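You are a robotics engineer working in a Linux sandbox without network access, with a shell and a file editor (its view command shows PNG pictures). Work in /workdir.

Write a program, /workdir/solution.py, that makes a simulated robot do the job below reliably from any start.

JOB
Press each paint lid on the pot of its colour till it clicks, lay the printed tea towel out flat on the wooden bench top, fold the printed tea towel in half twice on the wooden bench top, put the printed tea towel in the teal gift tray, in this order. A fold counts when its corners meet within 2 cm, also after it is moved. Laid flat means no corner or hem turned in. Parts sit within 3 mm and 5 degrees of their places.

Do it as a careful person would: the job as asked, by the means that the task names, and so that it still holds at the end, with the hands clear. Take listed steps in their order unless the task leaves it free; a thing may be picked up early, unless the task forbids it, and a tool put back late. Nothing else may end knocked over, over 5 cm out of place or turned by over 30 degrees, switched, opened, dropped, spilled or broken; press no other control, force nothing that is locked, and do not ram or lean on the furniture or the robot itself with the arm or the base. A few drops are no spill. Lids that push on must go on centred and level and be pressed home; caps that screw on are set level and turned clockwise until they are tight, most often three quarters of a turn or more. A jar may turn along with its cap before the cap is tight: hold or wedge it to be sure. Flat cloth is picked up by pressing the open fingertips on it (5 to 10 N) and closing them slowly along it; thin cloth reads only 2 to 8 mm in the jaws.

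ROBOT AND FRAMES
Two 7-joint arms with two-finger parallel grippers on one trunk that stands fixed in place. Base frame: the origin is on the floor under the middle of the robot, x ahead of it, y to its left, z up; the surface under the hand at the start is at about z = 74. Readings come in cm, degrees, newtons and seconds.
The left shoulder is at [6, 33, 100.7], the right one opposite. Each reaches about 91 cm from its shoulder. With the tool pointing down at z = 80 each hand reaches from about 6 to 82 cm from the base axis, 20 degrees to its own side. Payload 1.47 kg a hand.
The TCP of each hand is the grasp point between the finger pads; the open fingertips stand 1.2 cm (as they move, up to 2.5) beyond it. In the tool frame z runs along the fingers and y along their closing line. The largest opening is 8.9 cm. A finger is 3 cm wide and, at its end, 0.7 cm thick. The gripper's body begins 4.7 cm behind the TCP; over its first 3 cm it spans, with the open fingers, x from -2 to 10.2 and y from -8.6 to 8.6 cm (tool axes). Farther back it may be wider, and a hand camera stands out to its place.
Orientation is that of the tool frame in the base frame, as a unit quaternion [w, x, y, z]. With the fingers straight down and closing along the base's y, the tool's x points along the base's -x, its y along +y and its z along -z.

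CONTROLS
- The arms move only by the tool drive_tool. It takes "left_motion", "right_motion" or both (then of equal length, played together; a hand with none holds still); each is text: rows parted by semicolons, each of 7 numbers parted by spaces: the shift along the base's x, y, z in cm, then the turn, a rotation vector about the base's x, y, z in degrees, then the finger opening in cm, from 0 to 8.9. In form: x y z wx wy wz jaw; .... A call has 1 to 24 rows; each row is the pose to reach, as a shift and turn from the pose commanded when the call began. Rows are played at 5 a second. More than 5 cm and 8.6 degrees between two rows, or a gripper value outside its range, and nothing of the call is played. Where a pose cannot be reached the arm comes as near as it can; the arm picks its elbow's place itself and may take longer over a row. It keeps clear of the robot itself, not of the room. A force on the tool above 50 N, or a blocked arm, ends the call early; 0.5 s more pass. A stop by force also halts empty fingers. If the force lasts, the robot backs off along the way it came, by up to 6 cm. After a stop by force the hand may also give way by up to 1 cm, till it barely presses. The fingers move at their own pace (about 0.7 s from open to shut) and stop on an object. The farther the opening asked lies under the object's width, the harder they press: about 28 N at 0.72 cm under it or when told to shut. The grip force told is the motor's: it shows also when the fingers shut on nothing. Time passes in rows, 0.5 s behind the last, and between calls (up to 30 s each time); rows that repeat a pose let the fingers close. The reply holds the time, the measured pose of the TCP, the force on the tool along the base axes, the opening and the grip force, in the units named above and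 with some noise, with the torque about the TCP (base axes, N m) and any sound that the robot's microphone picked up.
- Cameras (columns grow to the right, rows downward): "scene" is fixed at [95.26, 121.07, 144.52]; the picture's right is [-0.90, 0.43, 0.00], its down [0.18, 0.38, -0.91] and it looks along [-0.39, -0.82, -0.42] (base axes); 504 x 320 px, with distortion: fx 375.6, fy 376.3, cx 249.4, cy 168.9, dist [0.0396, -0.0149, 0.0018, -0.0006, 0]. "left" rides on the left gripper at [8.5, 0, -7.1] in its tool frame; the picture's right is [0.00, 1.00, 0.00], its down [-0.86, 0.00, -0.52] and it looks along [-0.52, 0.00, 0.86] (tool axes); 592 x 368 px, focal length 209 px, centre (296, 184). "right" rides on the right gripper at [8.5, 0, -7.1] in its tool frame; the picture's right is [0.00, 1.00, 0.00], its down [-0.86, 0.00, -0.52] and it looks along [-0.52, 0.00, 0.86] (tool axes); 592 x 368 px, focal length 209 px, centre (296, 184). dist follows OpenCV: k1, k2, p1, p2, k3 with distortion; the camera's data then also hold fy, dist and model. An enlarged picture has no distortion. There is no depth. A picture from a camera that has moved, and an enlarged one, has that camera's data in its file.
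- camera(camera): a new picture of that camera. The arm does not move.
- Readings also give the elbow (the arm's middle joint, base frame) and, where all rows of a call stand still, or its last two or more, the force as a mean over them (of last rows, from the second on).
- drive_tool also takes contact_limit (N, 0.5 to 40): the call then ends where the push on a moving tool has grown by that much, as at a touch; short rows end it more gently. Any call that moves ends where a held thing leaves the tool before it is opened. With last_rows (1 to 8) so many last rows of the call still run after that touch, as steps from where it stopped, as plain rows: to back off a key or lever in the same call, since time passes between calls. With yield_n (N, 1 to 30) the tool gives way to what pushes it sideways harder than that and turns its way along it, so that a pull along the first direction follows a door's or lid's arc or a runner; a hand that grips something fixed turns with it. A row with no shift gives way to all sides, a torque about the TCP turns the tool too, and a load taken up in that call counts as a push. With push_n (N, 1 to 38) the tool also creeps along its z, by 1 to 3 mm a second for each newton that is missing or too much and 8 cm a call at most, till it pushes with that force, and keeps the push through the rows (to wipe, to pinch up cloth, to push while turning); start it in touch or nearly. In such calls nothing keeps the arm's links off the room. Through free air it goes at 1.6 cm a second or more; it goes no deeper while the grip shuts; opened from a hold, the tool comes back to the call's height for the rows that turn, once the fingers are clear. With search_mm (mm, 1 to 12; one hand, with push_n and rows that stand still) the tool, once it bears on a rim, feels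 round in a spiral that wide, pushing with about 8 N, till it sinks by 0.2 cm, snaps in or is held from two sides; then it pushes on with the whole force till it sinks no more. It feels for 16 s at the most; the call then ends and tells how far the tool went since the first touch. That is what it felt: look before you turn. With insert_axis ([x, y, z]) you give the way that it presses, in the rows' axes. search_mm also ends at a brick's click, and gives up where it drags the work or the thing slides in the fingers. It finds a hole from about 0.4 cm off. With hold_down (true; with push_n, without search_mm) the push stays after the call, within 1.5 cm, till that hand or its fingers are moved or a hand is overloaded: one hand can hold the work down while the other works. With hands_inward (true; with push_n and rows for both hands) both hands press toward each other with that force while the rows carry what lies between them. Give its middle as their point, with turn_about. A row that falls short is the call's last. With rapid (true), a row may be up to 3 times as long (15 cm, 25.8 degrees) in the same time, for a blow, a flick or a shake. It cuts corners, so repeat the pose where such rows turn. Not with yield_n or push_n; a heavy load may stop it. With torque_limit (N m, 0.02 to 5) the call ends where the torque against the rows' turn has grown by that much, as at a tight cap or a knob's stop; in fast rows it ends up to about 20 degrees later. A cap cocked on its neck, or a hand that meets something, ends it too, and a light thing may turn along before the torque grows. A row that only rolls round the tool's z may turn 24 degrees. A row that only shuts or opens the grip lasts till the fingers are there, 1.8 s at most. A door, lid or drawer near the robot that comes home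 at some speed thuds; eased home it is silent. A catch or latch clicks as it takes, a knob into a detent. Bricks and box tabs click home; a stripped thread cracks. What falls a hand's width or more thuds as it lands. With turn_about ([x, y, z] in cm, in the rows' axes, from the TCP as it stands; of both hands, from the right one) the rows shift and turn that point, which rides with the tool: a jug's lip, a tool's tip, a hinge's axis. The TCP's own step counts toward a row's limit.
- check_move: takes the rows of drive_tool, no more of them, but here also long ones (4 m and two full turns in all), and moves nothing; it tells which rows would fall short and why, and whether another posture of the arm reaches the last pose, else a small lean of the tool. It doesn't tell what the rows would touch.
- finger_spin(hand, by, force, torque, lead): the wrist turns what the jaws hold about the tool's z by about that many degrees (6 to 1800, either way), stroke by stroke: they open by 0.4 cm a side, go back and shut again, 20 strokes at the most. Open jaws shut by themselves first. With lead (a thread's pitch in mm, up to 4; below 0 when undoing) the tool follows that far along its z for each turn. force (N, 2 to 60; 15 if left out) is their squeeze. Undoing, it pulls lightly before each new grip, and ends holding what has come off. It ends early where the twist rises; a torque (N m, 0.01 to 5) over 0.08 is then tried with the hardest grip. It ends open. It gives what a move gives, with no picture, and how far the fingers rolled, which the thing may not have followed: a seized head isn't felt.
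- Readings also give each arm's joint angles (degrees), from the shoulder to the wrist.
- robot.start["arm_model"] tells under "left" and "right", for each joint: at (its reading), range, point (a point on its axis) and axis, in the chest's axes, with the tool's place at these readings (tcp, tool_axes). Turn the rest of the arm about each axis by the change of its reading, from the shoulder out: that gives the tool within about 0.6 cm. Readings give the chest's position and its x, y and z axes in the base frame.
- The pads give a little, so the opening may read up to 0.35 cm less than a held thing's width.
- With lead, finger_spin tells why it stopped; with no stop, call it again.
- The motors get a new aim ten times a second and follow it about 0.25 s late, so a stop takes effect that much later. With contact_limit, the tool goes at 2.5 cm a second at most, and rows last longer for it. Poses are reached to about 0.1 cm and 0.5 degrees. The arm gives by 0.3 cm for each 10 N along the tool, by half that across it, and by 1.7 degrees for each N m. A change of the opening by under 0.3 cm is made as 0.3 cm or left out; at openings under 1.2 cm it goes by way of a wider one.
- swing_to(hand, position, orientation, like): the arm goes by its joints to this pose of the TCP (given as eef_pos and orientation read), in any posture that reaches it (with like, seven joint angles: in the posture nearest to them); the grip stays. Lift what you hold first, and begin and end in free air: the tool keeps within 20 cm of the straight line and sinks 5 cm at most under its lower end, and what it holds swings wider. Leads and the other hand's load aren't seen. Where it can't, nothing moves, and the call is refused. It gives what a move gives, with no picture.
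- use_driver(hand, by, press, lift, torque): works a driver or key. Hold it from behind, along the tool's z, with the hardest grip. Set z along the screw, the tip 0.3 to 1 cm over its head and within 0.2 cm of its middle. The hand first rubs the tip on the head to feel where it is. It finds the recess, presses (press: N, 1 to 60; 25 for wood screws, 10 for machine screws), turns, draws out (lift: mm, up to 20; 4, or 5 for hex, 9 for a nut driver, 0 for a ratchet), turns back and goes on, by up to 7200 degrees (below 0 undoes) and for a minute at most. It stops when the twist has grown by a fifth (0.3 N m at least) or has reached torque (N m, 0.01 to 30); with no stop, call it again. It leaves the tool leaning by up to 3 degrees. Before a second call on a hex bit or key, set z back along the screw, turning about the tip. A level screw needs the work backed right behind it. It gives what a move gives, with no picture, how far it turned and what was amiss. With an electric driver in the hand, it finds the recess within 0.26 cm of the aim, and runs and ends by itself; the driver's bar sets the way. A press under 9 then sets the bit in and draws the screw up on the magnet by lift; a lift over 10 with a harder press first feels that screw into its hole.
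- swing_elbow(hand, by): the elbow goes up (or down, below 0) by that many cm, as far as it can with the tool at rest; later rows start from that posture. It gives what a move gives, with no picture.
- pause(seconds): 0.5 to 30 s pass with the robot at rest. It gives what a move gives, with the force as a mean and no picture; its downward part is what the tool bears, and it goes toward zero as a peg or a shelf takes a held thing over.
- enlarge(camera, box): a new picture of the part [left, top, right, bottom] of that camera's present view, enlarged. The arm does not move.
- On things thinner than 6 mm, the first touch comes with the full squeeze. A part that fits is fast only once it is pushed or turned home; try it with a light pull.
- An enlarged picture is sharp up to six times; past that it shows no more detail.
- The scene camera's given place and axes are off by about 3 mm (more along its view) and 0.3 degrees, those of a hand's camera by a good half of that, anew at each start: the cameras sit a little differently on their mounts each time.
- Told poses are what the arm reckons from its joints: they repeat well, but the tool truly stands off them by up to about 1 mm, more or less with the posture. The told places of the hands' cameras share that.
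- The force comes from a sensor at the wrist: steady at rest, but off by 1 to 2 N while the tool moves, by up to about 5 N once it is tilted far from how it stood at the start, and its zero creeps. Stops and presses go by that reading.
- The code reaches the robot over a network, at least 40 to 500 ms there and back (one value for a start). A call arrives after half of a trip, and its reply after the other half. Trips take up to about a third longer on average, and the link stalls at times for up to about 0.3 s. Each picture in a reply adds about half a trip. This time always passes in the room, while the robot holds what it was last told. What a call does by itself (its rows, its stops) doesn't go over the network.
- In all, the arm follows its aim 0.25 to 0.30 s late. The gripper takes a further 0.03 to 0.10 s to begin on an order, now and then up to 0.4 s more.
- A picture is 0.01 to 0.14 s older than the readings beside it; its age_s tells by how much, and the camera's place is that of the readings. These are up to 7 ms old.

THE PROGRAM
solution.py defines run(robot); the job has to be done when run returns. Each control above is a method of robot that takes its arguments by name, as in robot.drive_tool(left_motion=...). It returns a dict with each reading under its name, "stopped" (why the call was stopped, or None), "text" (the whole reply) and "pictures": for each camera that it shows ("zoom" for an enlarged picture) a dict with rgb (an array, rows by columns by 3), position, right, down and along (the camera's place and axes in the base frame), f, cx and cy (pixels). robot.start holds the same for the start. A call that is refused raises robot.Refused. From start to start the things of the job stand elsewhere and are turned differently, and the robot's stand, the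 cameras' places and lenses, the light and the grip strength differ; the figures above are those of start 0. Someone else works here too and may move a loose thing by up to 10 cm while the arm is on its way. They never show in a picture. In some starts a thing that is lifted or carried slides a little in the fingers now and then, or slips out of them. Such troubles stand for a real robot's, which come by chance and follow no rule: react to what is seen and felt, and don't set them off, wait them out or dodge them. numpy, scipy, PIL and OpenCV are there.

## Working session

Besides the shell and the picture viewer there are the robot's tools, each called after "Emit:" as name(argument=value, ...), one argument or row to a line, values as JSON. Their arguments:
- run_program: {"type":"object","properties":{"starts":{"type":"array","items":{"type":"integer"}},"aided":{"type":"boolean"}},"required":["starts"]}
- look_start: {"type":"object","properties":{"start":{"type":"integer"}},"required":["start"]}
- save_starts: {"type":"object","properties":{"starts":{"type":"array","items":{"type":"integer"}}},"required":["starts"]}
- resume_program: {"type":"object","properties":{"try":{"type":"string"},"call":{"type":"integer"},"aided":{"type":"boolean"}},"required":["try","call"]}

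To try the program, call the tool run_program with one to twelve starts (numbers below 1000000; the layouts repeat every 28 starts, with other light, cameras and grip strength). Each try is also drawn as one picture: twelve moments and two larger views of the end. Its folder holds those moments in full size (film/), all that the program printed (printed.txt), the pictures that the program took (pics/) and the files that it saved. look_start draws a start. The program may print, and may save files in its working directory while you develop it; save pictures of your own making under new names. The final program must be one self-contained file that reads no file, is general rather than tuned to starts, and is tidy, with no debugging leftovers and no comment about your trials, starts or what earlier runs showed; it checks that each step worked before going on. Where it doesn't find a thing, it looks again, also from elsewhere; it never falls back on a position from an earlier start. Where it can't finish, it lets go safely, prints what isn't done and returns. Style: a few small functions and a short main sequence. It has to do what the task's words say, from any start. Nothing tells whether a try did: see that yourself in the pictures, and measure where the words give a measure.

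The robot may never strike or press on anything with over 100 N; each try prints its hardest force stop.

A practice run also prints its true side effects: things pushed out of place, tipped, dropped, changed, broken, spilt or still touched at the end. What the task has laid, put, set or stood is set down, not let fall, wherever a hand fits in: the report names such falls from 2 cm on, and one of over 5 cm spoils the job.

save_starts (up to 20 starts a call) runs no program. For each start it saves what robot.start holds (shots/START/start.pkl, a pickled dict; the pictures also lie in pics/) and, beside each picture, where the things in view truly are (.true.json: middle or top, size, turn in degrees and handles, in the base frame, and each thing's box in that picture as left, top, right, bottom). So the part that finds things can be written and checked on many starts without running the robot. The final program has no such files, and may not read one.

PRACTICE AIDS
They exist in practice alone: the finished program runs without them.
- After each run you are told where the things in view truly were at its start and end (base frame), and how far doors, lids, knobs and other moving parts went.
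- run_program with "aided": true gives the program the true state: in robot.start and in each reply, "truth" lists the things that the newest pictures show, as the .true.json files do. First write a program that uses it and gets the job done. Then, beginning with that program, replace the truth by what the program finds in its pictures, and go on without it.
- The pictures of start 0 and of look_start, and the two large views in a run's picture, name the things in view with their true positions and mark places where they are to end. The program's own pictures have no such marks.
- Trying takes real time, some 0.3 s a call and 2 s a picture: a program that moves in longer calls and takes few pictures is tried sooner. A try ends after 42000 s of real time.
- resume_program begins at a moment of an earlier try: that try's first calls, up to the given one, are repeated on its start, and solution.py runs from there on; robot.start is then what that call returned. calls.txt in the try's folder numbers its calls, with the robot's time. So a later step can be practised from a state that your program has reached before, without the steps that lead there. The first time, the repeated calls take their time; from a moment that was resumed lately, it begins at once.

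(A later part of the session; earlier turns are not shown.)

```bash
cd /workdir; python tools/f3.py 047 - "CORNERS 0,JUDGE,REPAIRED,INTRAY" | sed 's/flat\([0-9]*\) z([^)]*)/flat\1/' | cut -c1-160
```

```text
== 580 [] 2824 s
    flat4 T0.24/0.24 F1 R( 0.5 -0.6) L( 1.7  0.0) z( 0.1  1.8  2.2  0.1)
    JUDGE  ( 0.3 -0.7  0.1) ( 1.0 -0.5  1.1) (-0.6  1.2  0.1) (-0.6 -0.1  1.2) xy 2.3 3d 2.5 T0.41/0.41
    REPAIRED ( 0.4 -0.7  0.1) ( 1.1 -0.6  1.1) (-0.6  1.2  0.1) (-0.8  0.1  1.6) xy 2.5 3d 2.7
    REPAIRED ( 0.3 -0.6  0.1) ( 1.1 -0.5  0.9) (-0.6  1.4  0.1) (-0.8 -0.2  2.2) xy 2.5 3d 2.7
    F0.36/0.24 F0.36/0.32 F0.52/0.43 SETBACK the fingers did not get the whole edge ['finish', 'put_in_tray', 'take_edge']
    CHECK attempt 1 d3.9 bal chase
== 584 [] 2990 s
    flat5 T0.24/0.24 F1 R( 1.2  1.2) L( 0.6 -0.1) z( 0.1  0.3  0.8  1.3)
    JUDGE  ( 0.1  0.5  0.1) (-0.9  0.3  0.3) ( 0.8  0.4  1.7) (-0.1 -1.3  0.8) xy 1.9 3d 2.2 F0.96/0.4 T0.36/0.36
    REPAIRED ( 0.1  0.3  0.1) (-0.8  0.0  0.3) ( 0.9  0.4  1.1) (-0.1 -0.8  0.6) xy 1.7 3d 1.9
    INTRAY ( 0.4 -0.4  0.1) ( 1.3  1.0  0.6) (-0.8 -0.8  0.9) (-0.8  0.3  0.4) xy 2.8 3d 2.8 F0.28/0.28 T0.32/0.56
    CHECK attempt 1 d3.3 chase
== 585 [] 2658 s
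    flat4 T0.2/0.2 F1 R( 1.3 -0.0) L( 0.8  0.4) z( 0.7  0.7  0.5  1.2)
    JUDGE  ( 0.3  0.1  0.1) (-1.1  0.1  0.4) (-0.0  0.5  0.9) ( 0.9 -0.5  1.4) xy 2.1 3d 2.3 T0.72/0.48
    INTRAY (-0.2  0.8  0.1) ( 2.1  0.1  0.2) (-0.3 -0.6  0.3) (-1.5 -0.5  0.7) xy 3.6 3d 3.7 F0.28/0.28 T0.36/0.28
    CHECK attempt 1 d3.9 bal open
== 587 [] 3019 s
    flat2 T0.28/0.25 F1 R( 1.3  1.2) L(-0.9  1.1) z( 0.2  2.0  0.1  0.3)
    JUDGE  (-0.3  0.5  0.2) (-0.1  0.2  1.0) ( 1.0  0.2  1.5) (-0.7 -1.0  1.0) xy 2.1 3d 2.1 T0.25/0.28
    REPAIRED (-0.3  0.5  0.2) (-0.1  0.2  1.2) ( 0.9 -0.0  1.7) (-0.5 -0.7  1.2) xy 1.6 3d 2.0
    INTRAY ( 0.7  1.0  0.1) ( 0.6 -0.9  0.2) (-1.2 -0.9  0.5) (-0.2  0.6  0.8) xy 2.7 3d 2.7 T0.31/0.43
    CHECK attempt 1 d3.3 open
    flat2 T0.28/0.25 F1 R( 1.7  0.5) L( 0.6  0.9) z( 0.1  2.1  0.6  0.6)
    JUDGE  (-0.1 -0.1  0.1) (-0.1 -0.4  0.6) ( 0.1  0.3  0.8) ( 0.1  0.1  1.2) xy 0.7 3d 1.1 T0.19/0.31
    INTRAY ( 0.9  0.6  0.1) (-0.0  0.5  0.5) ( 0.2 -0.8  0.9) (-1.0 -0.2  1.3) xy 2.1 3d 2.4 F0.4/0.37 F0.4/0.43 T0.4/0.84
    CHECK attempt 2 d3.9 bal chase
== 589 [] 2665 s
    flat4 T0.24/0.29 F1 R( 2.0  0.5) L(-0.2  0.2) z( 0.8  1.3  0.9  0.8)
    JUDGE  ( 0.3  0.2  0.1) (-0.3  0.1  0.9) ( 0.8 -0.1  1.4) (-0.7 -0.1  1.2) xy 1.5 3d 1.5 T1.13/0.24
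    INTRAY ( 0.3  0.8  0.2) ( 0.9  0.4  0.5) (-0.9 -0.4  0.6) (-0.1 -0.7  1.0) xy 2.0 3d 2.0 F0.43/0.31 T0.48/0.36
    CHECK attempt 1 d3.9 bal chase
== 592 [] 2569 s
    flat2 T0.23/0.21 F1 R(-0.8  0.2) L( 0.3  0.2) z( 0.7  0.9  0.5  0.4)
    JUDGE  ( 0.1 -0.0  0.3) ( 0.7 -0.1  0.5) ( 1.3  0.2  0.7) (-2.1 -0.0  1.6) xy 3.4 3d 3.5 T0.39/0.23
    REPAIRED (-0.2  0.1  0.1) ( 0.4 -0.0  0.2) ( 0.2  0.3  0.3) (-0.3 -0.3  2.8) xy 0.8 3d 2.7
    INTRAY ( 9.6  2.4  0.1) ( 9.0  1.6  0.1) (-10.1 -2.5  0.1) (-8.6 -1.6  1.7) xy 20.3 3d 20.3 F0.31/1.04 T0.39/0.31
    CHECK attempt 1 d3.3 chase
    flat1 Traceback (most recent call last):
== 595 [] 2969 s
    flat2 T0.77/0.2 F1 R( 0.3 -0.2) L( 0.3 -0.1) z( 0.9  0.9  0.9  0.9)
    JUDGE  (-0.0 -0.1  0.2) (-0.4 -0.1  0.4) ( 0.5  1.7  0.1) ( 0.1 -1.5  0.6) xy 3.2 3d 3.3 T0.24/0.33
    REPAIRED (-0.1 -0.4  0.2) (-0.7 -0.4  0.3) ( 0.3  1.7  0.1) ( 0.4 -0.8  0.8) xy 2.5 3d 2.6
    INTRAY (-3.7  8.4  1.4) (-3.3  8.1  2.2) ( 3.1 -7.5  0.1) ( 3.9 -9.2  0.6) xy 19.2 3d 19.2 F0.35/0.29 F0.4/0.29 T0.99/0.77
    CHECK attempt 1 d3.9 bal open
    flat2 T0.2/0.2 F1 R( 0.2  1.0) L( 0.5  0.4) z( 0.1  0.8  0.8  1.1)
    JUDGE  ( 0.0  0.1  0.1) (-0.4 -0.1  0.4) ( 0.2  0.2  1.3) ( 0.1 -0.2  1.5) xy 0.7 3d 1.4 T0.64/0.29
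    F0.33/0.33 F0.33/0.79 F0.4/0.64 SETBACK the fingers did not get the whole edge ['finish', 'put_in_tray', 'take_edge']
    CHECK attempt 2 d3.3 chase
== 601 [] 2603 s
    flat2 T0.24/0.28 F1 R(-0.4  0.5) L( 0.4 -0.1) z( 0.1  1.1  0.7  0.7)
    JUDGE  (-0.2 -0.1  0.1) ( 0.4 -0.7  0.6) ( 0.1  1.4  0.5) (-0.2 -0.5  0.7) xy 2.1 3d 2.1 T0.24/1.0
    REPAIRED (-0.3 -0.3  0.1) ( 0.3 -0.9  0.6) ( 0.0  1.2  0.5) ( 0.0 -0.1  0.8) xy 2.1 3d 2.1
    INTRAY ( 8.3  8.2  0.1) (-7.1 -1.4  0.7) (-1.7 -4.0  0.1) ( 0.6 -2.8  1.1) xy 18.1 3d 18.2 F0.4/0.32 F0.4/1.16 T0.4/1.28
    CHECK attempt 1 d3.3 open
== 608 [] 2523 s
    flat2 T0.23/0.23 F1 R( 1.3  0.6) L( 0.6  0.1) z( 1.2  1.6  0.7  0.8)
    JUDGE  ( 0.6  0.4  0.5) (-0.1 -0.1  0.7) (-0.3  0.7  1.4) (-0.2 -0.9  1.1) xy 1.6 3d 1.6 T0.2/0.29
    REPAIRED ( 0.5  0.2  0.5) (-0.0 -0.3  0.8) (-0.2  0.6  0.9) (-0.1 -0.6  1.0) xy 1.2 3d 1.2
    INTRAY (-0.2  0.6  0.2) ( 0.0  0.7  0.4) ( 0.4 -0.6  0.8) (-0.3 -0.8  0.8) xy 1.5 3d 1.6 T0.33/0.33
    CHECK attempt 1 d3.9 bal chase
== 612 [] 3071 s
    flat3 T0.23/0.27 F1 R( 0.7 -0.3) L( 1.3 -0.7) z( 0.7  2.9  1.6  0.6)
    JUDGE  ( 0.1 -0.7  0.4) ( 1.0 -0.8  1.0) (-0.5  1.7  0.6) (-0.5 -0.2  1.6) xy 2.9 3d 2.9 F0.23/0.39 T0.39/0.35
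    REPAIRED ( 0.1 -0.9  0.4) ( 1.0 -0.9  1.0) (-0.4  1.5  0.4) (-0.5  0.5  1.8) xy 2.8 3d 2.8
    REPAIRED ( 0.0 -0.9  0.5) ( 0.8 -1.0  1.1) (-0.4  1.6  0.3) (-0.5  0.4  1.8) xy 2.9 3d 3.0
    F0.35/0.27 F0.31/0.27 F0.31/0.35 SETBACK the fingers did not get the whole edge ['finish', 'put_in_tray', 'take_edge']
    CHECK attempt 1 d3.3 chase
== 613 [] 3039 s
    flat2 T0.23/0.27 F1 R( 1.0 -0.0) L( 0.2 -0.1) z( 0.1  1.7  1.2  1.0)
    JUDGE  (-0.2  0.2  0.1) (-0.4 -0.0  0.5) ( 0.6  0.6  0.9) (-0.1 -0.8  0.7) xy 1.5 3d 1.5 F0.21/0.32 T0.27/0.36
    INTRAY ( 0.2  0.5  0.1) ( 0.6  0.2  0.8) (-0.4 -1.0  0.9) (-0.5  0.3  1.0) xy 1.6 3d 1.8 F0.27/0.32 T0.32/0.53
    CHECK attempt 1 d3.9 bal open
== 615 [] 2821 s
    flat5 Traceback (most recent call last):
```

```bash
cd /workdir; ls; ls src tools; wc -l src/*.py; cat src/cloth.py
```

```text
pics
runs
shots
solution.py
src
src_012
src_013
src_019
src_021
src_022
src_025
src_027
src_028
src_029
src_030
src_034
src_037
src_038
src_039
src_040
src_041
src_042
src_045
src_047
start0
tmp
tools
src:
base.py
cloth.py
clothsee.py
dev.py
devcloth.py
dry.py
e1.py
e10.py
e11.py
e12.py
e13.py
e14.py
e15.py
e16.py
e17.py
e18.py
e19.py
e2.py
e20.py
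e21.py
e22.py
e23.py
e24.py
e3.py
e4.py
e5.py
e6.py
e7.py
e8.py
e9.py
geom.py
lids.py
lidsee.py

tools:
c1.py
common.py
cs.py
err.py
f1.py
f2.py
f3.py
fake.py
fs.py
g1.py
g3.py
ik.py
im.py
lg.sh
lidsum.py
mk.sh
mont.py
mv.py
ov2.py
peer.py
pl.py
pv.py
seq.py
seq.sh
stage.py
summ.py
tl.py
zm.py
zz.py
   210 src/base.py
   597 src/cloth.py
   130 src/clothsee.py
    73 src/dev.py
    44 src/devcloth.py
    98 src/dry.py
    17 src/e1.py
    57 src/e10.py
   115 src/e11.py
   114 src/e12.py
   119 src/e13.py
   152 src/e14.py
   121 src/e15.py
    10 src/e16.py
    19 src/e17.py
    35 src/e18.py
     9 src/e19.py
    18 src/e2.py
   114 src/e20.py
    12 src/e21.py
    48 src/e22.py
    66 src/e23.py
    77 src/e24.py
   132 src/e3.py
   167 src/e4.py
   107 src/e5.py
    22 src/e6.py
    26 src/e7.py
   289 src/e8.py
    96 src/e9.py
    66 src/geom.py
   163 src/lids.py
    92 src/lidsee.py
  3415 total


X, Y = np.eye(2)
FACING = {"left": 270.0, "right": 90.0}
CROSSWISE = {"left": 180.0, "right": 90.0}
BITES, GAP, HEM, INSET, LAYER, FINGER = (3.0, 3.4, 3.8), 1.2, 2.1, 1.5, 0.13, 0.7
LET_FALL = (1.3, 0, 0), (2, 0, 0), (2.7, 0, 0.1), (3.4, 0, 0.3), (3.4, 0, 0.8), (3.4, 0, 2), (3.4, 0, 3.2)
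PAT_DOWN = (1.3, 0, 0), (2.3, 0, 0.5), (3.4, 0, 0.9), (3.4, 0, 0.9), (2.4, 1, 0.8), (1.4, 2, 0.2), (1.4, 2, 0), (1.4, 2, 1), (1.4, 2, 5.5)
Bite = collections.namedtuple("Bite", "xy out yaw")
Edge = collections.namedtuple("Edge", "way side layers left right")
Grip = collections.namedtuple("Grip", "yaw inset depth out", defaults=(3.0, (1, 0)))
LOOSE_EDGES = [Edge(way, -1, 1, Grip(270, inset), Grip(yaw, 2.5)) for way, yaw in ((90, 90), (22, 270)) for inset in (2.5, 4.5)]
SINGLE_EDGE = Edge(90, -1, 1, Grip(270, INSET), Grip(90, INSET))
DOUBLE_EDGE = Edge(0, -1, 2, Grip(270, INSET, 3.2), Grip(270, 2.8, 3.2))
FOURFOLD_EDGE = Edge(180, -1, 4, Grip(60, 3.0, 3.5, toward(30)), Grip(90, INSET, 3.2))


def way_of(ends):
    """The way from an edge's right end, which is given last, to its left one."""
    return unit(ends[0] - ends[1])


def raised(p, by):
    return p + vec(0, 0, by, 0, 0, 0)


def level_reach(hand, p, limit=63.8):
    """The pose, leaning as far as it takes to reach it, but so that both fingertips stay on one level."""
    way = toward(p[3]) * np.sign(toward(p[3]) @ (p[:2] - SHOULDER[hand][:2]))
    p = p.copy()
    for _ in range(15):
        if stretch(hand, p) > limit and way @ unit(p[:2] - SHOULDER[hand][:2]) > 0.3:
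            p += vec(0, 0, 0.04, 0, *(2 * way))
    return reachable(hand, p, limit + 0.4)


def levelled(poses, limit=63.8):
    """The poses within reach; a right hand that stands before the left one leans along with it, so that the wrists keep apart."""
    leaning = {h: level_reach(h, p, limit) for h, p in poses.items()}
    if len(poses) == 2 and poses["left"][0] > poses["right"][0] + 8:
        leaning["right"] = level_reach("right", poses["right"] + leaning["left"] - poses["left"], limit)
    return leaning


def abreast(middle, height, span, yaws=FACING, across=Y):
    """Poses for both hands; across points from the right one to the left one."""
    return {h: reachable(h, pose(middle + SIDE[h] * across * span / 2, TOP + height, yaws[h] + heading(across) - 90)) for h in HANDS}


def over(hand, xy, height, yaw=180.0):
    return {hand: reachable(hand, pose(xy, TOP + height, yaw))}


def apart(bot):
    return norm(bot.pose("left")[:3] - bot.pose("right")[:3])


def carry(bot, *stations, **options):
    """Takes the hands through the stations and makes sure that they got there."""
    stopped = bot.follow({h: [s[h] for s in stations] for h in stations[0]}, **options)["stopped"]
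    if stopped or bot.misses(stations[-1]):
        raise Setback(stopped or "a hand fell short")


class Bench:
    """The bench's near edge, the tray, and the middle of the free lane to the right of it."""

    def __init__(self, bot):
        self.bot = bot
        for xy in ((48, 25), (40, 40), (55, 30), (45, 15)):
            self.post = over("left", xy, 42)
            carry(bot, self.post, jaw=OPEN)
            pic = bot.look("left")
            if self.find_tray(pic):
                break
        else:
            raise Setback("the tray is not to be seen")
        self.post = over("left", (48, max(25, self.tray[1] + 2)), 42)
        self.lane = np.clip(0, self.tray[1] - 45, self.tray[1] - 39)
        scene = Scene(pic, TOP, ((10, self.lane - 5), (60, self.lane + 22)))
        self.edge = np.median(scene.xy[np.argmax(ndi.binary_opening(scene.wood, iterations=3) | scene.cloth, 0), 0, 0])
        self.area = vec(self.edge, self.lane - 27), vec(self.edge + 76, self.tray[1] + 24)

    def find_tray(self, *pics):
        """The tray is what shows teal both on the level of its rim and on that of its foot."""
        levels = [(Scene(pic, TOP), Scene(pic, TOP + TRAY_HEIGHT)) for pic in pics]
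        teal = ndi.binary_opening(np.any([foot.teal & rim.teal for foot, rim in levels], 0), iterations=2)
        if not teal.any():
            return False
        middle, size, angle = cv2.minAreaRect(np.float32(levels[0][0].xy[largest(ndi.binary_dilation(teal, iterations=20), teal) & teal]))
        log("TRAYSEEN", vec(*middle), vec(*size), angle, TRUTH.get("towel tray", {}).get("top"), TRUTH.get("towel tray", {}).get("yaw"))
        if abs(np.sort(size) - TRAY_SIZE).max() > 2.5:
            return False
        self.tray, self.tray_way = vec(*middle), toward(nearest_turn(angle + 90 * (size[1] > size[0]), 90, 180))
        return True

    def free(self, xy, margin):
        """Whether these places keep that far from the bench's edge and the tray's walls."""
        beyond_wall = (abs((xy - self.tray) @ np.array([right_of(self.tray_way), self.tray_way]).T) - TRAY_SIZE / 2).max(-1)
        return (abs(beyond_wall) > margin) & (xy > self.area[0] + margin - (2.5, 0)).all(-1)

    def has_room(self, bite, opening):
        middle, half = bite.xy + bite.out * opening / 2, toward(bite.yaw + 90) * (opening / 2 + 0.3)
        return self.free(np.linspace(middle - half, middle + half), 1.9).all()

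    def see(self, hand, around=None, radius=9, height=0.2, plain=0.0):
        if around is None:
            return Scene(self.bot.look(hand), TOP + height, self.area)
        return Scene(self.bot.look(hand), TOP + height, (np.maximum(around - radius, self.area[0]), around + radius), 0.1 if radius < 15 else 0.2, plain)

    def overview(self):
        carry(self.bot, self.post | over("right", (self.edge + 27, self.lane - 6.5), 38, 90), jaw=OPEN)
        log("JOINTS", *[self.bot.state[h + "_joint angles"] for h in HANDS])
        for h in HANDS:
            self.bot.relax(h)
        self.find_tray(self.bot.look("left"))
        return self.see("right")

    def close_view(self, xy, yaw=180):
        carry(self.bot, over("left", self.bot.pose("left")[:2] + 12 * Y, 22, self.bot.pose("left")[3]))
        carry(self.bot, self.post | over("right", xy, 22, yaw), jaw=OPEN)
        self.find_tray(self.bot.look("left"))
        scene = self.see("right", height=0.5)
        log("FOLDED", vec(*cv2.minAreaRect(np.float32(scene.points()))[1]), scene.area(), TW())
        return scene

    def ends_below(self, guesses, side, height, radius=9):
        """Each hand's close view of its end of an edge."""
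        return np.array([self.see(h, guesses[i], radius, height, 0.01).ends(way_of(guesses), side)[i] for i, h in enumerate(HANDS)])


def above(bites, height):
    return levelled({h: pose(bite.xy, TOP + height, bite.yaw) for h, bite in bites.items()})


def finger_loads(bot, hand, unloaded, spread):
    """The sum of the forces on the two fingertips, and by how much the outer one bears more."""
    force, torque = np.split(bot.wrench(hand) - unloaded, 2)
    torque = 100 * torque - np.cross(TIP * pointing(bot.pose(hand)), force)
    return force[2], 2 * torque[:2] @ right_of(spread) / max(spread @ spread, 1)


def stroke(bot, bites, jaws, thickness, base, force, heights=(8, 3.5, 1.5), balanced=False):
    """One fingertip holds the cloth down at the bite, while the other one, farther out and that much lower, goes through these openings."""
    def touching(h, jaw):
        slope = drops[h] / (max(jaw, 0 if jaws[-1] else 3) + FINGER)
        height = bases[h] + drops[h] - slope * (jaw + FINGER) / 2
        return pose(bites[h].xy + bites[h].out * jaw / 2, TOP + height, bites[h].yaw, -bites[h].out * np.degrees(slope))

    def at(jaw):
        return {h: advance(touching(h, jaw) + leans[h], TIP - tip_length(jaw)) for h in bites}

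    bases, drops = dict.fromkeys(bites, base + 0.05), {h: 1.2 * thickness * norm(bite.out) for h, bite in bites.items()}
    hardest = {h: max((raised(touching(h, jaw), 2) for jaw in jaws), key=lambda p: stretch(h, p)) for h in bites}
    leans = {h: p - hardest[h] for h, p in levelled(hardest).items()}
    carry(bot, *({h: reachable(h, raised(p, z), 64.2) for h, p in at(jaws[0]).items()} for z in heights), jaw=jaws[0])
    unloaded, now = {h: bot.wrench(h) for h in bites}, at(jaws[0])
    carry(bot, now, step=0.4)
    for _ in range(8):
        loads = {h: finger_loads(bot, h, unloaded[h], bite.out * (jaws[0] + FINGER)) for h, bite in bites.items()}
        log("LOAD", *[vec(*loads[h], drops[h], bases[h]) for h in bites])
        if all(press - balanced * abs(excess) > 0.6 * force for press, excess in loads.values()):
            break
        for h, (press, excess) in loads.items():
            tilt = -0.09 * np.clip(excess / press, -1, 1) if balanced and press > 3 else 0
            drops[h] += tilt
            bases[h] += np.clip((press - force) / 20, -force / 25, 0.6) - tilt / 2
        bot.play({h: [[*motion(now[h], p), jaws[0]]] for h, p in at(jaws[0]).items()})
        now = at(jaws[0])
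    log("PRESS")
    if max(loads.values())[0] > 35:
        raise Setback("the fingers stand on something")
    bot.play({h: [[*motion(now[h], at(jaw)[h]), jaw] for jaw in jaws] for h in bites})
    if balanced:
        log("AFTER", *[vec(*finger_loads(bot, h, unloaded[h], bite.out * (jaws[-1] + FINGER))) for h, bite in bites.items()])


def pinch(bot, bench, bites, opening, thickness, base=0.0, force=7):
    """Ploughs the cloth up against the inner fingertip and lifts it. Returns whether the fingers hold any."""
    if not all(bench.has_room(bite, opening) for bite in bites.values()):
        raise Setback("no room for the fingers")
    stroke(bot, bites, (*np.arange(opening, 1.3, -0.5), 0), thickness, base, force)
    bot.follow({h: [p] for h, p in above(bites, 2.7 + thickness).items()}, step=1.5)
    return all(0.15 < bot.width(h) < 2.5 for h in bites)


def release(bot, outs, steps):
    """Opens outward only, so that the hem between the fingers falls that way; steps give opening, advance and rise."""
    rows = {}
    for h, out in outs.items():
        way, back = rotation(bot.pose(h)).apply([[0, 1, 0], [0, 0, -1]])
        way, back = way * np.sign(way[:2] @ out), back if back[0] < 0 else vec(0, 0, 1)
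        rows[h] = [[*(way * jaw / 2 + vec(*out, 0) * ahead + back * max(rise, -way[2] * jaw)), 0, 0, 0, jaw] for jaw, ahead, rise in steps]
    bot.play(rows)


def grip_spots(bench, scene, hand):
    points = scene.xy[ndi.distance_transform_edt(scene.cloth) * scene.cell > 2.6]
    return points[bench.free(points, 5.2) & (abs(norm(points - SHOULDER[hand][:2]) - 49) < 29) & (SIDE[hand] * (points[:, 1] - bench.lane) > -20)]


def take_anywhere(bot, bench, scene, hand, away_from):
    """Pinches the top layer as far from that point as the hand can."""
    spots = grip_spots(bench, scene, hand)
    if not len(spots):
        raise Setback("the towel is out of reach")
    spot = spots[np.argmax(norm(spots - away_from))]
    yaw = heading(spot - SHOULDER[hand][:2]) + 180
    if stretch(hand, pose(spot, TOP + 3)) < 63.8:
        yaw = nearest_turn(heading(spot - away_from) + 90, 180, 180)
    out = toward(nearest_turn(yaw + 90, heading(spot - scene.points().mean(0)), 180))
    for opening, *touch in ((4.0, 0, 0.3, 7), (6.0, 0.25, 0, 12)):
        if pinch(bot, bench, {hand: Bite(spot - out * opening / 2, out, yaw)}, opening, *touch):
            return
    raise Setback("the fingers did not get the towel")


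def take_corner(bot, bench, hand, corner, depth, yaw):
    bite = Bite(corner.xy + corner.short * INSET + corner.long * depth, -corner.long, nearest_turn(heading(corner.short), yaw, 180))
    held = bench.has_room(bite, depth + GAP) and pinch(bot, bench, {hand: bite}, depth + GAP, LAYER)
    zoom(bot, [hand], "corner")
    return held


def drop_end(bot, hand):
    carry(bot, over(hand, bot.pose(hand), 2.5, bot.pose(hand)[3]), step=3)
    bot.play({hand: [[0, 0, rise, 0, 0, 0, 3.5] for rise in (0, 3, 7)]})


def fetch(bot, bench):
    """The left hand brings the towel into the lane. Returns the right hand's view of it and where it was let go."""
    for offset in (8, -12, 24):
        carry(bot, over("left", bench.tray + (15, offset), 30, 270) | over("right", (bench.edge + 22, bench.lane - 32), 30, 90))
        scene = bench.see("left", height=2)
        if len(grip_spots(bench, scene, "left")):
            break
    take_anywhere(bot, bench, scene, "left", scene.points().mean(0) + (10, 10))
    end = vec(bench.edge + 50, bench.lane + 22)
    carry(bot, over("left", bot.pose("left")[:2] - (4, 4), 36), over("left", (bench.edge + 5, bench.lane + 2), 46))
    carry(bot, over("left", end, 8), step=3.5)
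    drop_end(bot, "left")
    carry(bot, bench.post | over("right", (bench.edge + 20, bench.lane + 3), 23, 90), jaw=OPEN)
    bot.relax("right")
    scene = bench.see("right")
    log("FETCHED", TW())
    return scene, end


def trail(bot, bench, scene, away_from):
    """The right hand drags the towel up over the bench's edge, so that a corner comes last. Returns how far it went."""
    start, end = vec(bench.edge - 5, min(bench.lane + 10, 0)), vec(bench.edge + 57, bench.lane - 13)
    take_anywhere(bot, bench, scene, "right", away_from)
    carry(bot, over("right", bot.pose("right"), 15), over("right", (bench.edge + 13, bench.lane), 50), over("right", start, 58))
    carry(bot, over("right", start, 44), over("right", (start + end) / 2, 20), over("right", end, 8), over("right", end - (17, 9), 17), step=4.2)
    bot.relax("right")
    return start, end


def take_tip(bot, bench, start, end):
    """The left hand takes the trailing corner, if that is far enough from the right one. Returns how far."""
    for depth in BITES:
        carry(bot, over("left", start + (17, 0), 23, 270), jaw=OPEN)
        scene = bench.see("left", start + (17, -7), 22)
        if scene.area() < 10:
< truncated lines 393-436 >
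...6]
    if norm(ear - hold) > 23 - 2 * bool(seen):
        return seen[0] if seen else Corner(ear, -right_of(short), short, 1)


def take_ear(bot, bench, span):
    """The right hand changes from the diagonal to the short edge."""
    for again in (False, True):
        if again:
            take_anywhere(bot, bench, bench.see("right"), "right", bot.pose("left")[:2])
        lay_diagonal(bot, bench, max(apart(bot), span - 3) if again else span)
        for depth in BITES:
            ear = find_ear(bot, bench)
            if not ear:
                break
            if take_corner(bot, bench, "right", ear, depth, 160):
                return
    raise Setback("the fingers did not get the corner")


def pull_taut(bot, bench, yaws, limit):
    """Returns the span at which the held edge is taut, and how it twists the left hand."""
    middle, span = vec(bench.edge + 14, bench.lane + 2), np.clip(apart(bot), 23, 26)
    carry(bot, abreast(middle, 27, span, yaws))
    slack, twist = bot.force("left")[1], bot.state["left_ft_torque"][2]
    while span < limit and slack - bot.force("left")[1] < 4:
        span += 2.5 if span < 27 else 1.2
        carry(bot, abreast(middle, 27, span, yaws))
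    log("NOTE U%.1f/%.1f/%.2f" % (span, slack - bot.force("left")[1], bot.state["left_ft_torque"][2] - twist))
    return min(span, limit, SHORT - 2 * INSET), bot.state["left_ft_torque"][2] - twist


class Hold:
    """The way both hands hold an edge of the towel, and where they have to be for any other place of it."""

    def __init__(self, edge, ends, deeper=0.0):
        self.edge, self.ends, self.deeper = edge, ends, deeper
        self.length = norm(ends[0] - ends[1])
        self.bites = self.bites_for(ends.mean(0), way_of(ends), edge.side)
        self.opening = max(edge.right.depth, edge.layers) + deeper + GAP

    def bites_for(self, middle, across, side):
        """Side is 1 or -1 for an edge that lies facing to the right or left of its way, and 0 for one that the towel hangs from."""
        bites, turn = {}, nearest_turn(heading(across), self.edge.way) - 90
        for h, grip in zip(HANDS, self.edge[-2:]):
            ways = np.array([side * right_of(across), SIDE[h] * across])
            xy = middle + (vec(-grip.depth, self.length / 2 - grip.inset) - vec(*grip.out) * self.deeper) @ ways
            bites[h] = Bite(xy, grip.out @ ways, grip.yaw + turn)
        return bites

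    def poses(self, middle, across, side, height):
        return {h: reachable(h, pose(bite.xy, TOP + height, bite.yaw), 62.2) for h, bite in self.bites_for(middle, across, side).items()}

    def lifted(self, back, height, flat=1):
        across = way_of(self.ends)
        return self.poses(self.ends.mean(0) - self.edge.side * right_of(across) * back, across, self.edge.side * flat, height)

    def possible(self, bench):
        return (way_of(self.ends) @ toward(self.edge.way) > 0.85 and 15.5 < norm(self.bites["left"].xy - self.bites["right"].xy) < SHORT
                and all(bench.has_room(bite, self.opening) and 22.5 < norm(bite.xy - SHOULDER[h][:2]) < 77 for h, bite in self.bites.items()))


def close_on(bot, bench, hold):
    """Returns whether all layers came up with the fingers."""
    thickness, force = {1: (LAYER, 6), 2: (0.22, 9.5), 4: (0.43, V["force4"])}[hold.edge.layers]
    stroke(bot, hold.bites, (*np.arange(hold.opening, 1.3, -0.5), 0), thickness, 0, force, (5.5, 3, 1.5), force > 10)
    far = np.argmax(hold.ends[:, 0])
    if hold.edge.layers > 1:
        zoom(bot, [HANDS[far]], "shut")
        log("SHUT", bot.pose(HANDS[far])[:3], TW())
    with contextlib.suppress(Setback):
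        if hold.edge.layers == 1:
            carry(bot, above(hold.bites, 2.8), step=1.5)
            return min(map(bot.width, HANDS)) > 0.15
        carry(bot, hold.lifted(0, 2.5), hold.lifted(7, 6.5, 0.4), step=2)
        behind = bench.see(HANDS[far], hold.ends[far], 12).cover(hold.ends[far] - 2 * X, 4)
        log("BEHIND", behind)
        return min(map(bot.width, HANDS)) > 0.15 and behind < 0.06
    return False


def take_edge(bot, bench, scene, edge):
    """Lifts all layers of the edge by its two ends."""
    hold = Hold(edge, scene.ends(scene.axis(toward(edge.way)), edge.side))
    for deeper in (0, 0.4, 0.8):
        if edge.layers == 4:
            carry(bot, above(hold.bites, 7) | {"right": above(hold.bites, 20)["right"]}, jaw=OPEN)
        carry(bot, above({h: bite._replace(xy=bite.xy + 2 * bite.out) for h, bite in hold.bites.items()}, 10), jaw=OPEN)
        hold = Hold(edge, bench.ends_below(hold.ends, edge.side, 0.4 if edge.layers == 1 else 1.1), deeper)
        log("ENDS", edge.layers, deeper, *hold.ends, TW())
        if not hold.possible(bench):
            raise Setback("the edge is out of shape")
        held = close_on(bot, bench, hold)
        zoom(bot, HANDS, "edge")
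        log("HELD", held, *[bot.width(h) for h in HANDS], *[bot.pose(h)[:3] for h in HANDS], TW())
        if held:
            return hold
        carry(bot, hold.lifted(-0.3, 2), hold.lifted(-0.5, 0.3 + 0.1 * edge.layers), step=1.5)
        release(bot, {h: bite.out for h, bite in hold.bites.items()}, LET_FALL)
    raise Setback("the fingers did not get the whole edge")


def set_down(bot, goal, out):
    carry(bot, *({h: p + vec(*(-back * out), rise, 0, 0, 0) for h, p in goal.items()} for back, rise in ((2, 3), (0, 1.2), (0, 0.4), (0, 0))), step=2.5)


def comb_out(bot, bench, yaws, span):
    """Hangs the towel in front of the bench, draws it up over the edge and lays it down at full length."""
    length, tail = LONG - HEM, vec(max(bench.edge + 4, 27), bench.lane)
    too_far = norm(tail + (LONG, span / 2) - SHOULDER["left"][:2]) - 80
    tail[1] += np.clip(too_far, 0, 2)
    way = toward(np.clip(1.5 * (too_far - 4), 0, 4.5))
    grip = span, yaws, -right_of(way)
    front, end = tail - way * (tail[0] - bench.edge + 5), tail + way * length
    carry(bot, abreast(front + (15, 2), 30, span - 1, {h: (bot.pose(h)[3] + yaws[h]) / 2 for h in HANDS}), abreast(front, LONG + 2, *grip))
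    carry(bot, *(abreast(xy, z, *grip) for xy, z in ((front, LONG - 10), (front + 31 * way, 7), (end - 6 * way, 4))), step=3.8)
    set_down(bot, {h: p - vec(*(2.7 * way), 0, 0, 0, 0) for h, p in abreast(end + 2.7 * way, 0.85, *grip).items()}, way)
    release(bot, dict.fromkeys(HANDS, way), PAT_DOWN)
    log("COMBED", tail, TW())


def loose_edge(bench, scene):
    """A short edge that the hands can take, with an end that the print shows to be a corner."""
    for edge in LOOSE_EDGES if scene.area() > 0.62 * LONG * SHORT else ():
        across = scene.axis(toward(edge.way))
        ends = scene.ends(across)
        known = any(norm(c.xy - end) < 3 and abs(c.short @ across) > 0.8 for c in scene.corners(0.6) for end in ends)
        if known and Hold(edge, ends).possible(bench):
            return edge


def spread(bot, bench, scene, edge):
    """Combs the towel out by this loose edge, or else by a short edge that is first found in the heap."""
    if edge:
        take_edge(bot, bench, scene, edge)
        yaws = {"left": edge.left.yaw, "right": edge.right.yaw}
        comb_out(bot, bench, yaws, pull_taut(bot, bench, yaws, SHORT - edge.left.inset - edge.right.inset)[0])
    else:
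        take_ear(bot, bench, take_diagonal(bot, bench, scene))
        span, twist = pull_taut(bot, bench, CROSSWISE, SHORT - 2)
        comb_out(bot, bench, FACING | {"left": 90 if twist < 0 and span > 25 else 270}, span)


def flatten(bot, bench):
    passes = 0
    for turn in range(14):
        scene = bench.overview()
        edge = passes < 3 and loose_edge(bench, scene)
        log("VIEW_flat", turn, scene.lies_flat(), edge and edge.way, scene.cloth.sum() * 0.04 / 1680, TW(), [(np.round(c.xy, 1).tolist(), round(c.flaw, 2)) for c in scene.corners(1)])
        if passes and scene.lies_flat() and Hold(SINGLE_EDGE, scene.ends(scene.axis(Y))).possible(bench):
            return scene
        LATE(bot)
        passes = passes + 1 if edge else 0
        try:
            spread(bot, bench, scene, edge)
        except Setback as trouble:
            log("SETBACK", trouble, [f.name for f in _tb.extract_tb(trouble.__traceback__)][1:])
            let_go(bot, bench)
            passes *= 3
    raise Setback("the towel does not lie flat")


def loosen(bot, hold, middle, across, side, height):
    """Lets go of the edge that has been set down, and smooths it outward."""
    bites = hold.bites_for(middle, across, side)
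    zoom(bot, HANDS, "down")
    log("DOWN", *[bot.pose(h)[:3] for h in HANDS], TW())
    release(bot, {h: bite.out for h, bite in bites.items()}, PAT_DOWN if hold.edge.layers == 1 else LET_FALL)
    log("LOOSE", TW())
    if hold.edge.layers > 1:
        stroke(bot, {h: b._replace(xy=b.xy - 2.8 * b.out) for h, b in bites.items()}, np.arange(1.3, 6, 0.5), -0.12, height - 0.35, V["iron"], (4, 1.5))
        bot.play({h: [[0, 0, rise, 0, 0, 0, 6.2] for rise in (1, 3)] for h in HANDS})
    carry(bot, hold.poses(middle, across, side, 6), hold.poses(middle, across, side, 10))


def lay_over(bot, bench, hold, ends, goal, level):
    """Lays the ends of the held edge at the goal, which moves along with the ends of the lower half if they slide ahead."""
    for last in (V["chase"][hold.edge.layers - 1] == 0, False, True):
        across, slid = way_of(goal), np.zeros(2)
        set_down(bot, hold.poses(goal.mean(0), across, 1, 0.9), right_of(across))
        with contextlib.suppress(Setback):
            slid = (bench.ends_below(ends, 1, level, 6) - ends) @ right_of(across)
        log("SLID", slid, TW())
        slid = slid[:3 - hold.edge.layers].clip(0, 2.5)
        if last or max(slid) < 0.7:
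            break
        ends, goal = (points + np.outer(slid, right_of(across)) for points in (ends, goal))
    loosen(bot, hold, goal.mean(0), across, 1, 0.9)
    return goal


def turn_over(bot, bench, scene, edge, low, high, arc, level):
    """Lifts the edge toward the opposite one, whose middle is first drawn within these bounds. Returns the hold and the ends of the lower half."""
    ends = scene.ends(scene.axis(toward(edge.way)), -edge.side)
    across, hold = way_of(ends), take_edge(bot, bench, scene, edge)
    ends += ends.mean(0).clip(low, high) - ends.mean(0)
    carry(bot, *(hold.poses(ends.mean(0) - right_of(across) * back, across, side, height) for back, height, side in arc), step=2.8)
    ends = bench.ends_below(ends, 1, level, 8.5)
    log("TAILS", *ends, norm(ends[0] - ends[1]) - hold.length, TW())
    if abs(norm(ends[0] - ends[1]) - hold.length) > 3:
        raise Setback("the lower half is out of shape")
    return hold, ends


def fold_along(bot, bench, scene):
    """Turns the near half over onto the far one."""
    arc = (29, 26, 0), (22, 20.5, 0), (14, 13, 0)
    hold, ends = turn_over(bot, bench, scene, SINGLE_EDGE, None, (max(bench.edge + 28, 55), bench.tray[1] - 40), arc, 0.4)
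    across = way_of(ends)
    goal = ends + np.outer(V["beyond1"], right_of(across)) - V["aside1"] * across
    carry(bot, hold.poses(goal.mean(0) - 6 * right_of(across), way_of(goal), 1, 7), step=2.8)
    middle = lay_over(bot, bench, hold, ends, goal, 0.4).mean(0)
    carry(bot, hold.poses(middle - 2 * right_of(across), across, 1, 10), jaw=OPEN)
    for h in HANDS:
        bot.look(h, (176, 85, 416, 234))
    log("CORNERS 0", *ends, TW())
    GROSS()
    return bench.close_view(middle - X * LONG / 4)


def fold_across(bot, bench, scene):
    """Turns the left half over onto the right one, corners on corners."""
    arc = (25, 13, 0), (16, 12, 0), (10, 9, 0.4), (6, 7, 0.7)
    hold, ends = turn_over(bot, bench, scene, V["double"], (0, min(-14, bench.tray[1] - 38)), None, arc, 1.1)
    across = way_of(ends)
    goal = ends[0] + np.outer((V["along2"], V["along2"] - hold.length), across) + V["beyond2"] * right_of(across)
    return bench.close_view(lay_over(bot, bench, hold, ends, goal, 1.1).mean(0) + Y * SHORT / 4)


def peer(bot, hand, corner, yaw):
    """An enlarged view straight down on this place."""
    carry(bot, over(hand, corner + 7 * toward(yaw), 9, yaw), jaw=OPEN)
    pic = bot.look(hand, (200, 22, 392, 142))
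    log("PEER", TW())
    return pic


def put_in_tray(bot, bench, scene):
    """Lifts the folded towel by its open side, so that the corners are held together, and lays it in with its fold first."""
    hold, across = take_edge(bot, bench, scene, V["fourfold"]), bench.tray_way
    start, angle, far = hold.ends.mean(0) + 9 * Y, heading(way_of(hold.ends)) % 360, right_of(across)
    way = (0, 0.1, 11), (0.05, 0.25, 17), (0.2, 0.45, 21), (0.5, 0.7, 22), (1, 1, 22)
    carry(bot, *(hold.poses(start + (bench.tray + 9 * far - start) * gone, toward(angle + (90 - angle) * turned), 0, z) for gone, turned, z in way), step=3.5)
    bot.look("scene"); bot.look("left"); bot.look("right"); log("HUNG", bot.width("left"), bot.width("right"), TW())
    descent = (9, 15.5, 0), (7, 12.5, 0), (0, 8, -0.4)
    carry(bot, *(hold.poses(bench.tray + far * ahead, across, side, z) for ahead, z, side in descent), step=2)
    set_down(bot, hold.poses(bench.tray - 8.1 * far, across, -1, 1.3), -far)
    loosen(bot, hold, bench.tray - 8.1 * far, across, -1, 1.3)


def let_go(bot, bench):
    """Lays down in the lane whatever the hands still hold, and lifts them clear."""
    for h in HANDS:
        bot.relax(h)
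    holding = [h for h in HANDS if bot.jaw[h] == 0 and bot.width(h) > 0.08]
    if holding and max(bot.pose(h)[2] for h in holding) > TOP + 8:
        middle = np.mean([bot.pose(h)[:2] for h in HANDS], 0)
        spread = {h: (bot.pose(h)[:2] - middle) * min(1, 45 / apart(bot)) for h in HANDS}
        bot.follow({h: [reachable(h, pose(vec(bench.edge + ahead, bench.lane + 3) + spread[h], TOP + height, bot.pose(h)[3]))
                        for ahead, height in ((16, 42), (36, 25), (36, 5))] for h in HANDS})
    bot.fingers(HANDS, 4)
    for h in sorted(HANDS, key=lambda h: -bot.pose(h)[0]):
        clear = raised(bot.pose(h), max(0, TOP + 14 - bot.pose(h)[2]))
        bot.go(h, *(reachable(h, clear + vec(0, SIDE[h] * aside, 0, 0, 0, 0)) for aside in (0, 10)))


V.update(double=DOUBLE_EDGE, fourfold=FOURFOLD_EDGE)


def pack_towel(bot, bench, scene=None):
    scene = scene or flatten(bot, bench)
    finish(bot, bench, fold_along(bot, bench, scene))


def tray_view(bot, bench):
    carry(bot, over("right", bot.pose("right")[:2] - 8 * Y, 16, bot.pose("right")[3]))
    carry(bot, over("left", bench.tray + (2, 4), 22, 90) | over("right", (bench.edge + 20, bench.tray[1] - 45), 24), jaw=OPEN)
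    scene = Scene(bot.look("left"), TOP + 0.9, (bench.tray - 18, bench.tray + 18), 0.1)
    log("INTRAY", TW())
    peer(bot, "left", scene.ends(scene.axis(Y), -1)[1], 60)


def finish(bot, bench, scene):
    scene = fold_across(bot, bench, scene)
    log("JUDGE", TW())
    GROSS2()
    peer(bot, "right", scene.ends(scene.axis(X), 1)[0], 135)
    scene = REPAIR(bot, bench, scene)
    put_in_tray(bot, bench, scene)
    tray_view(bot, bench)
```

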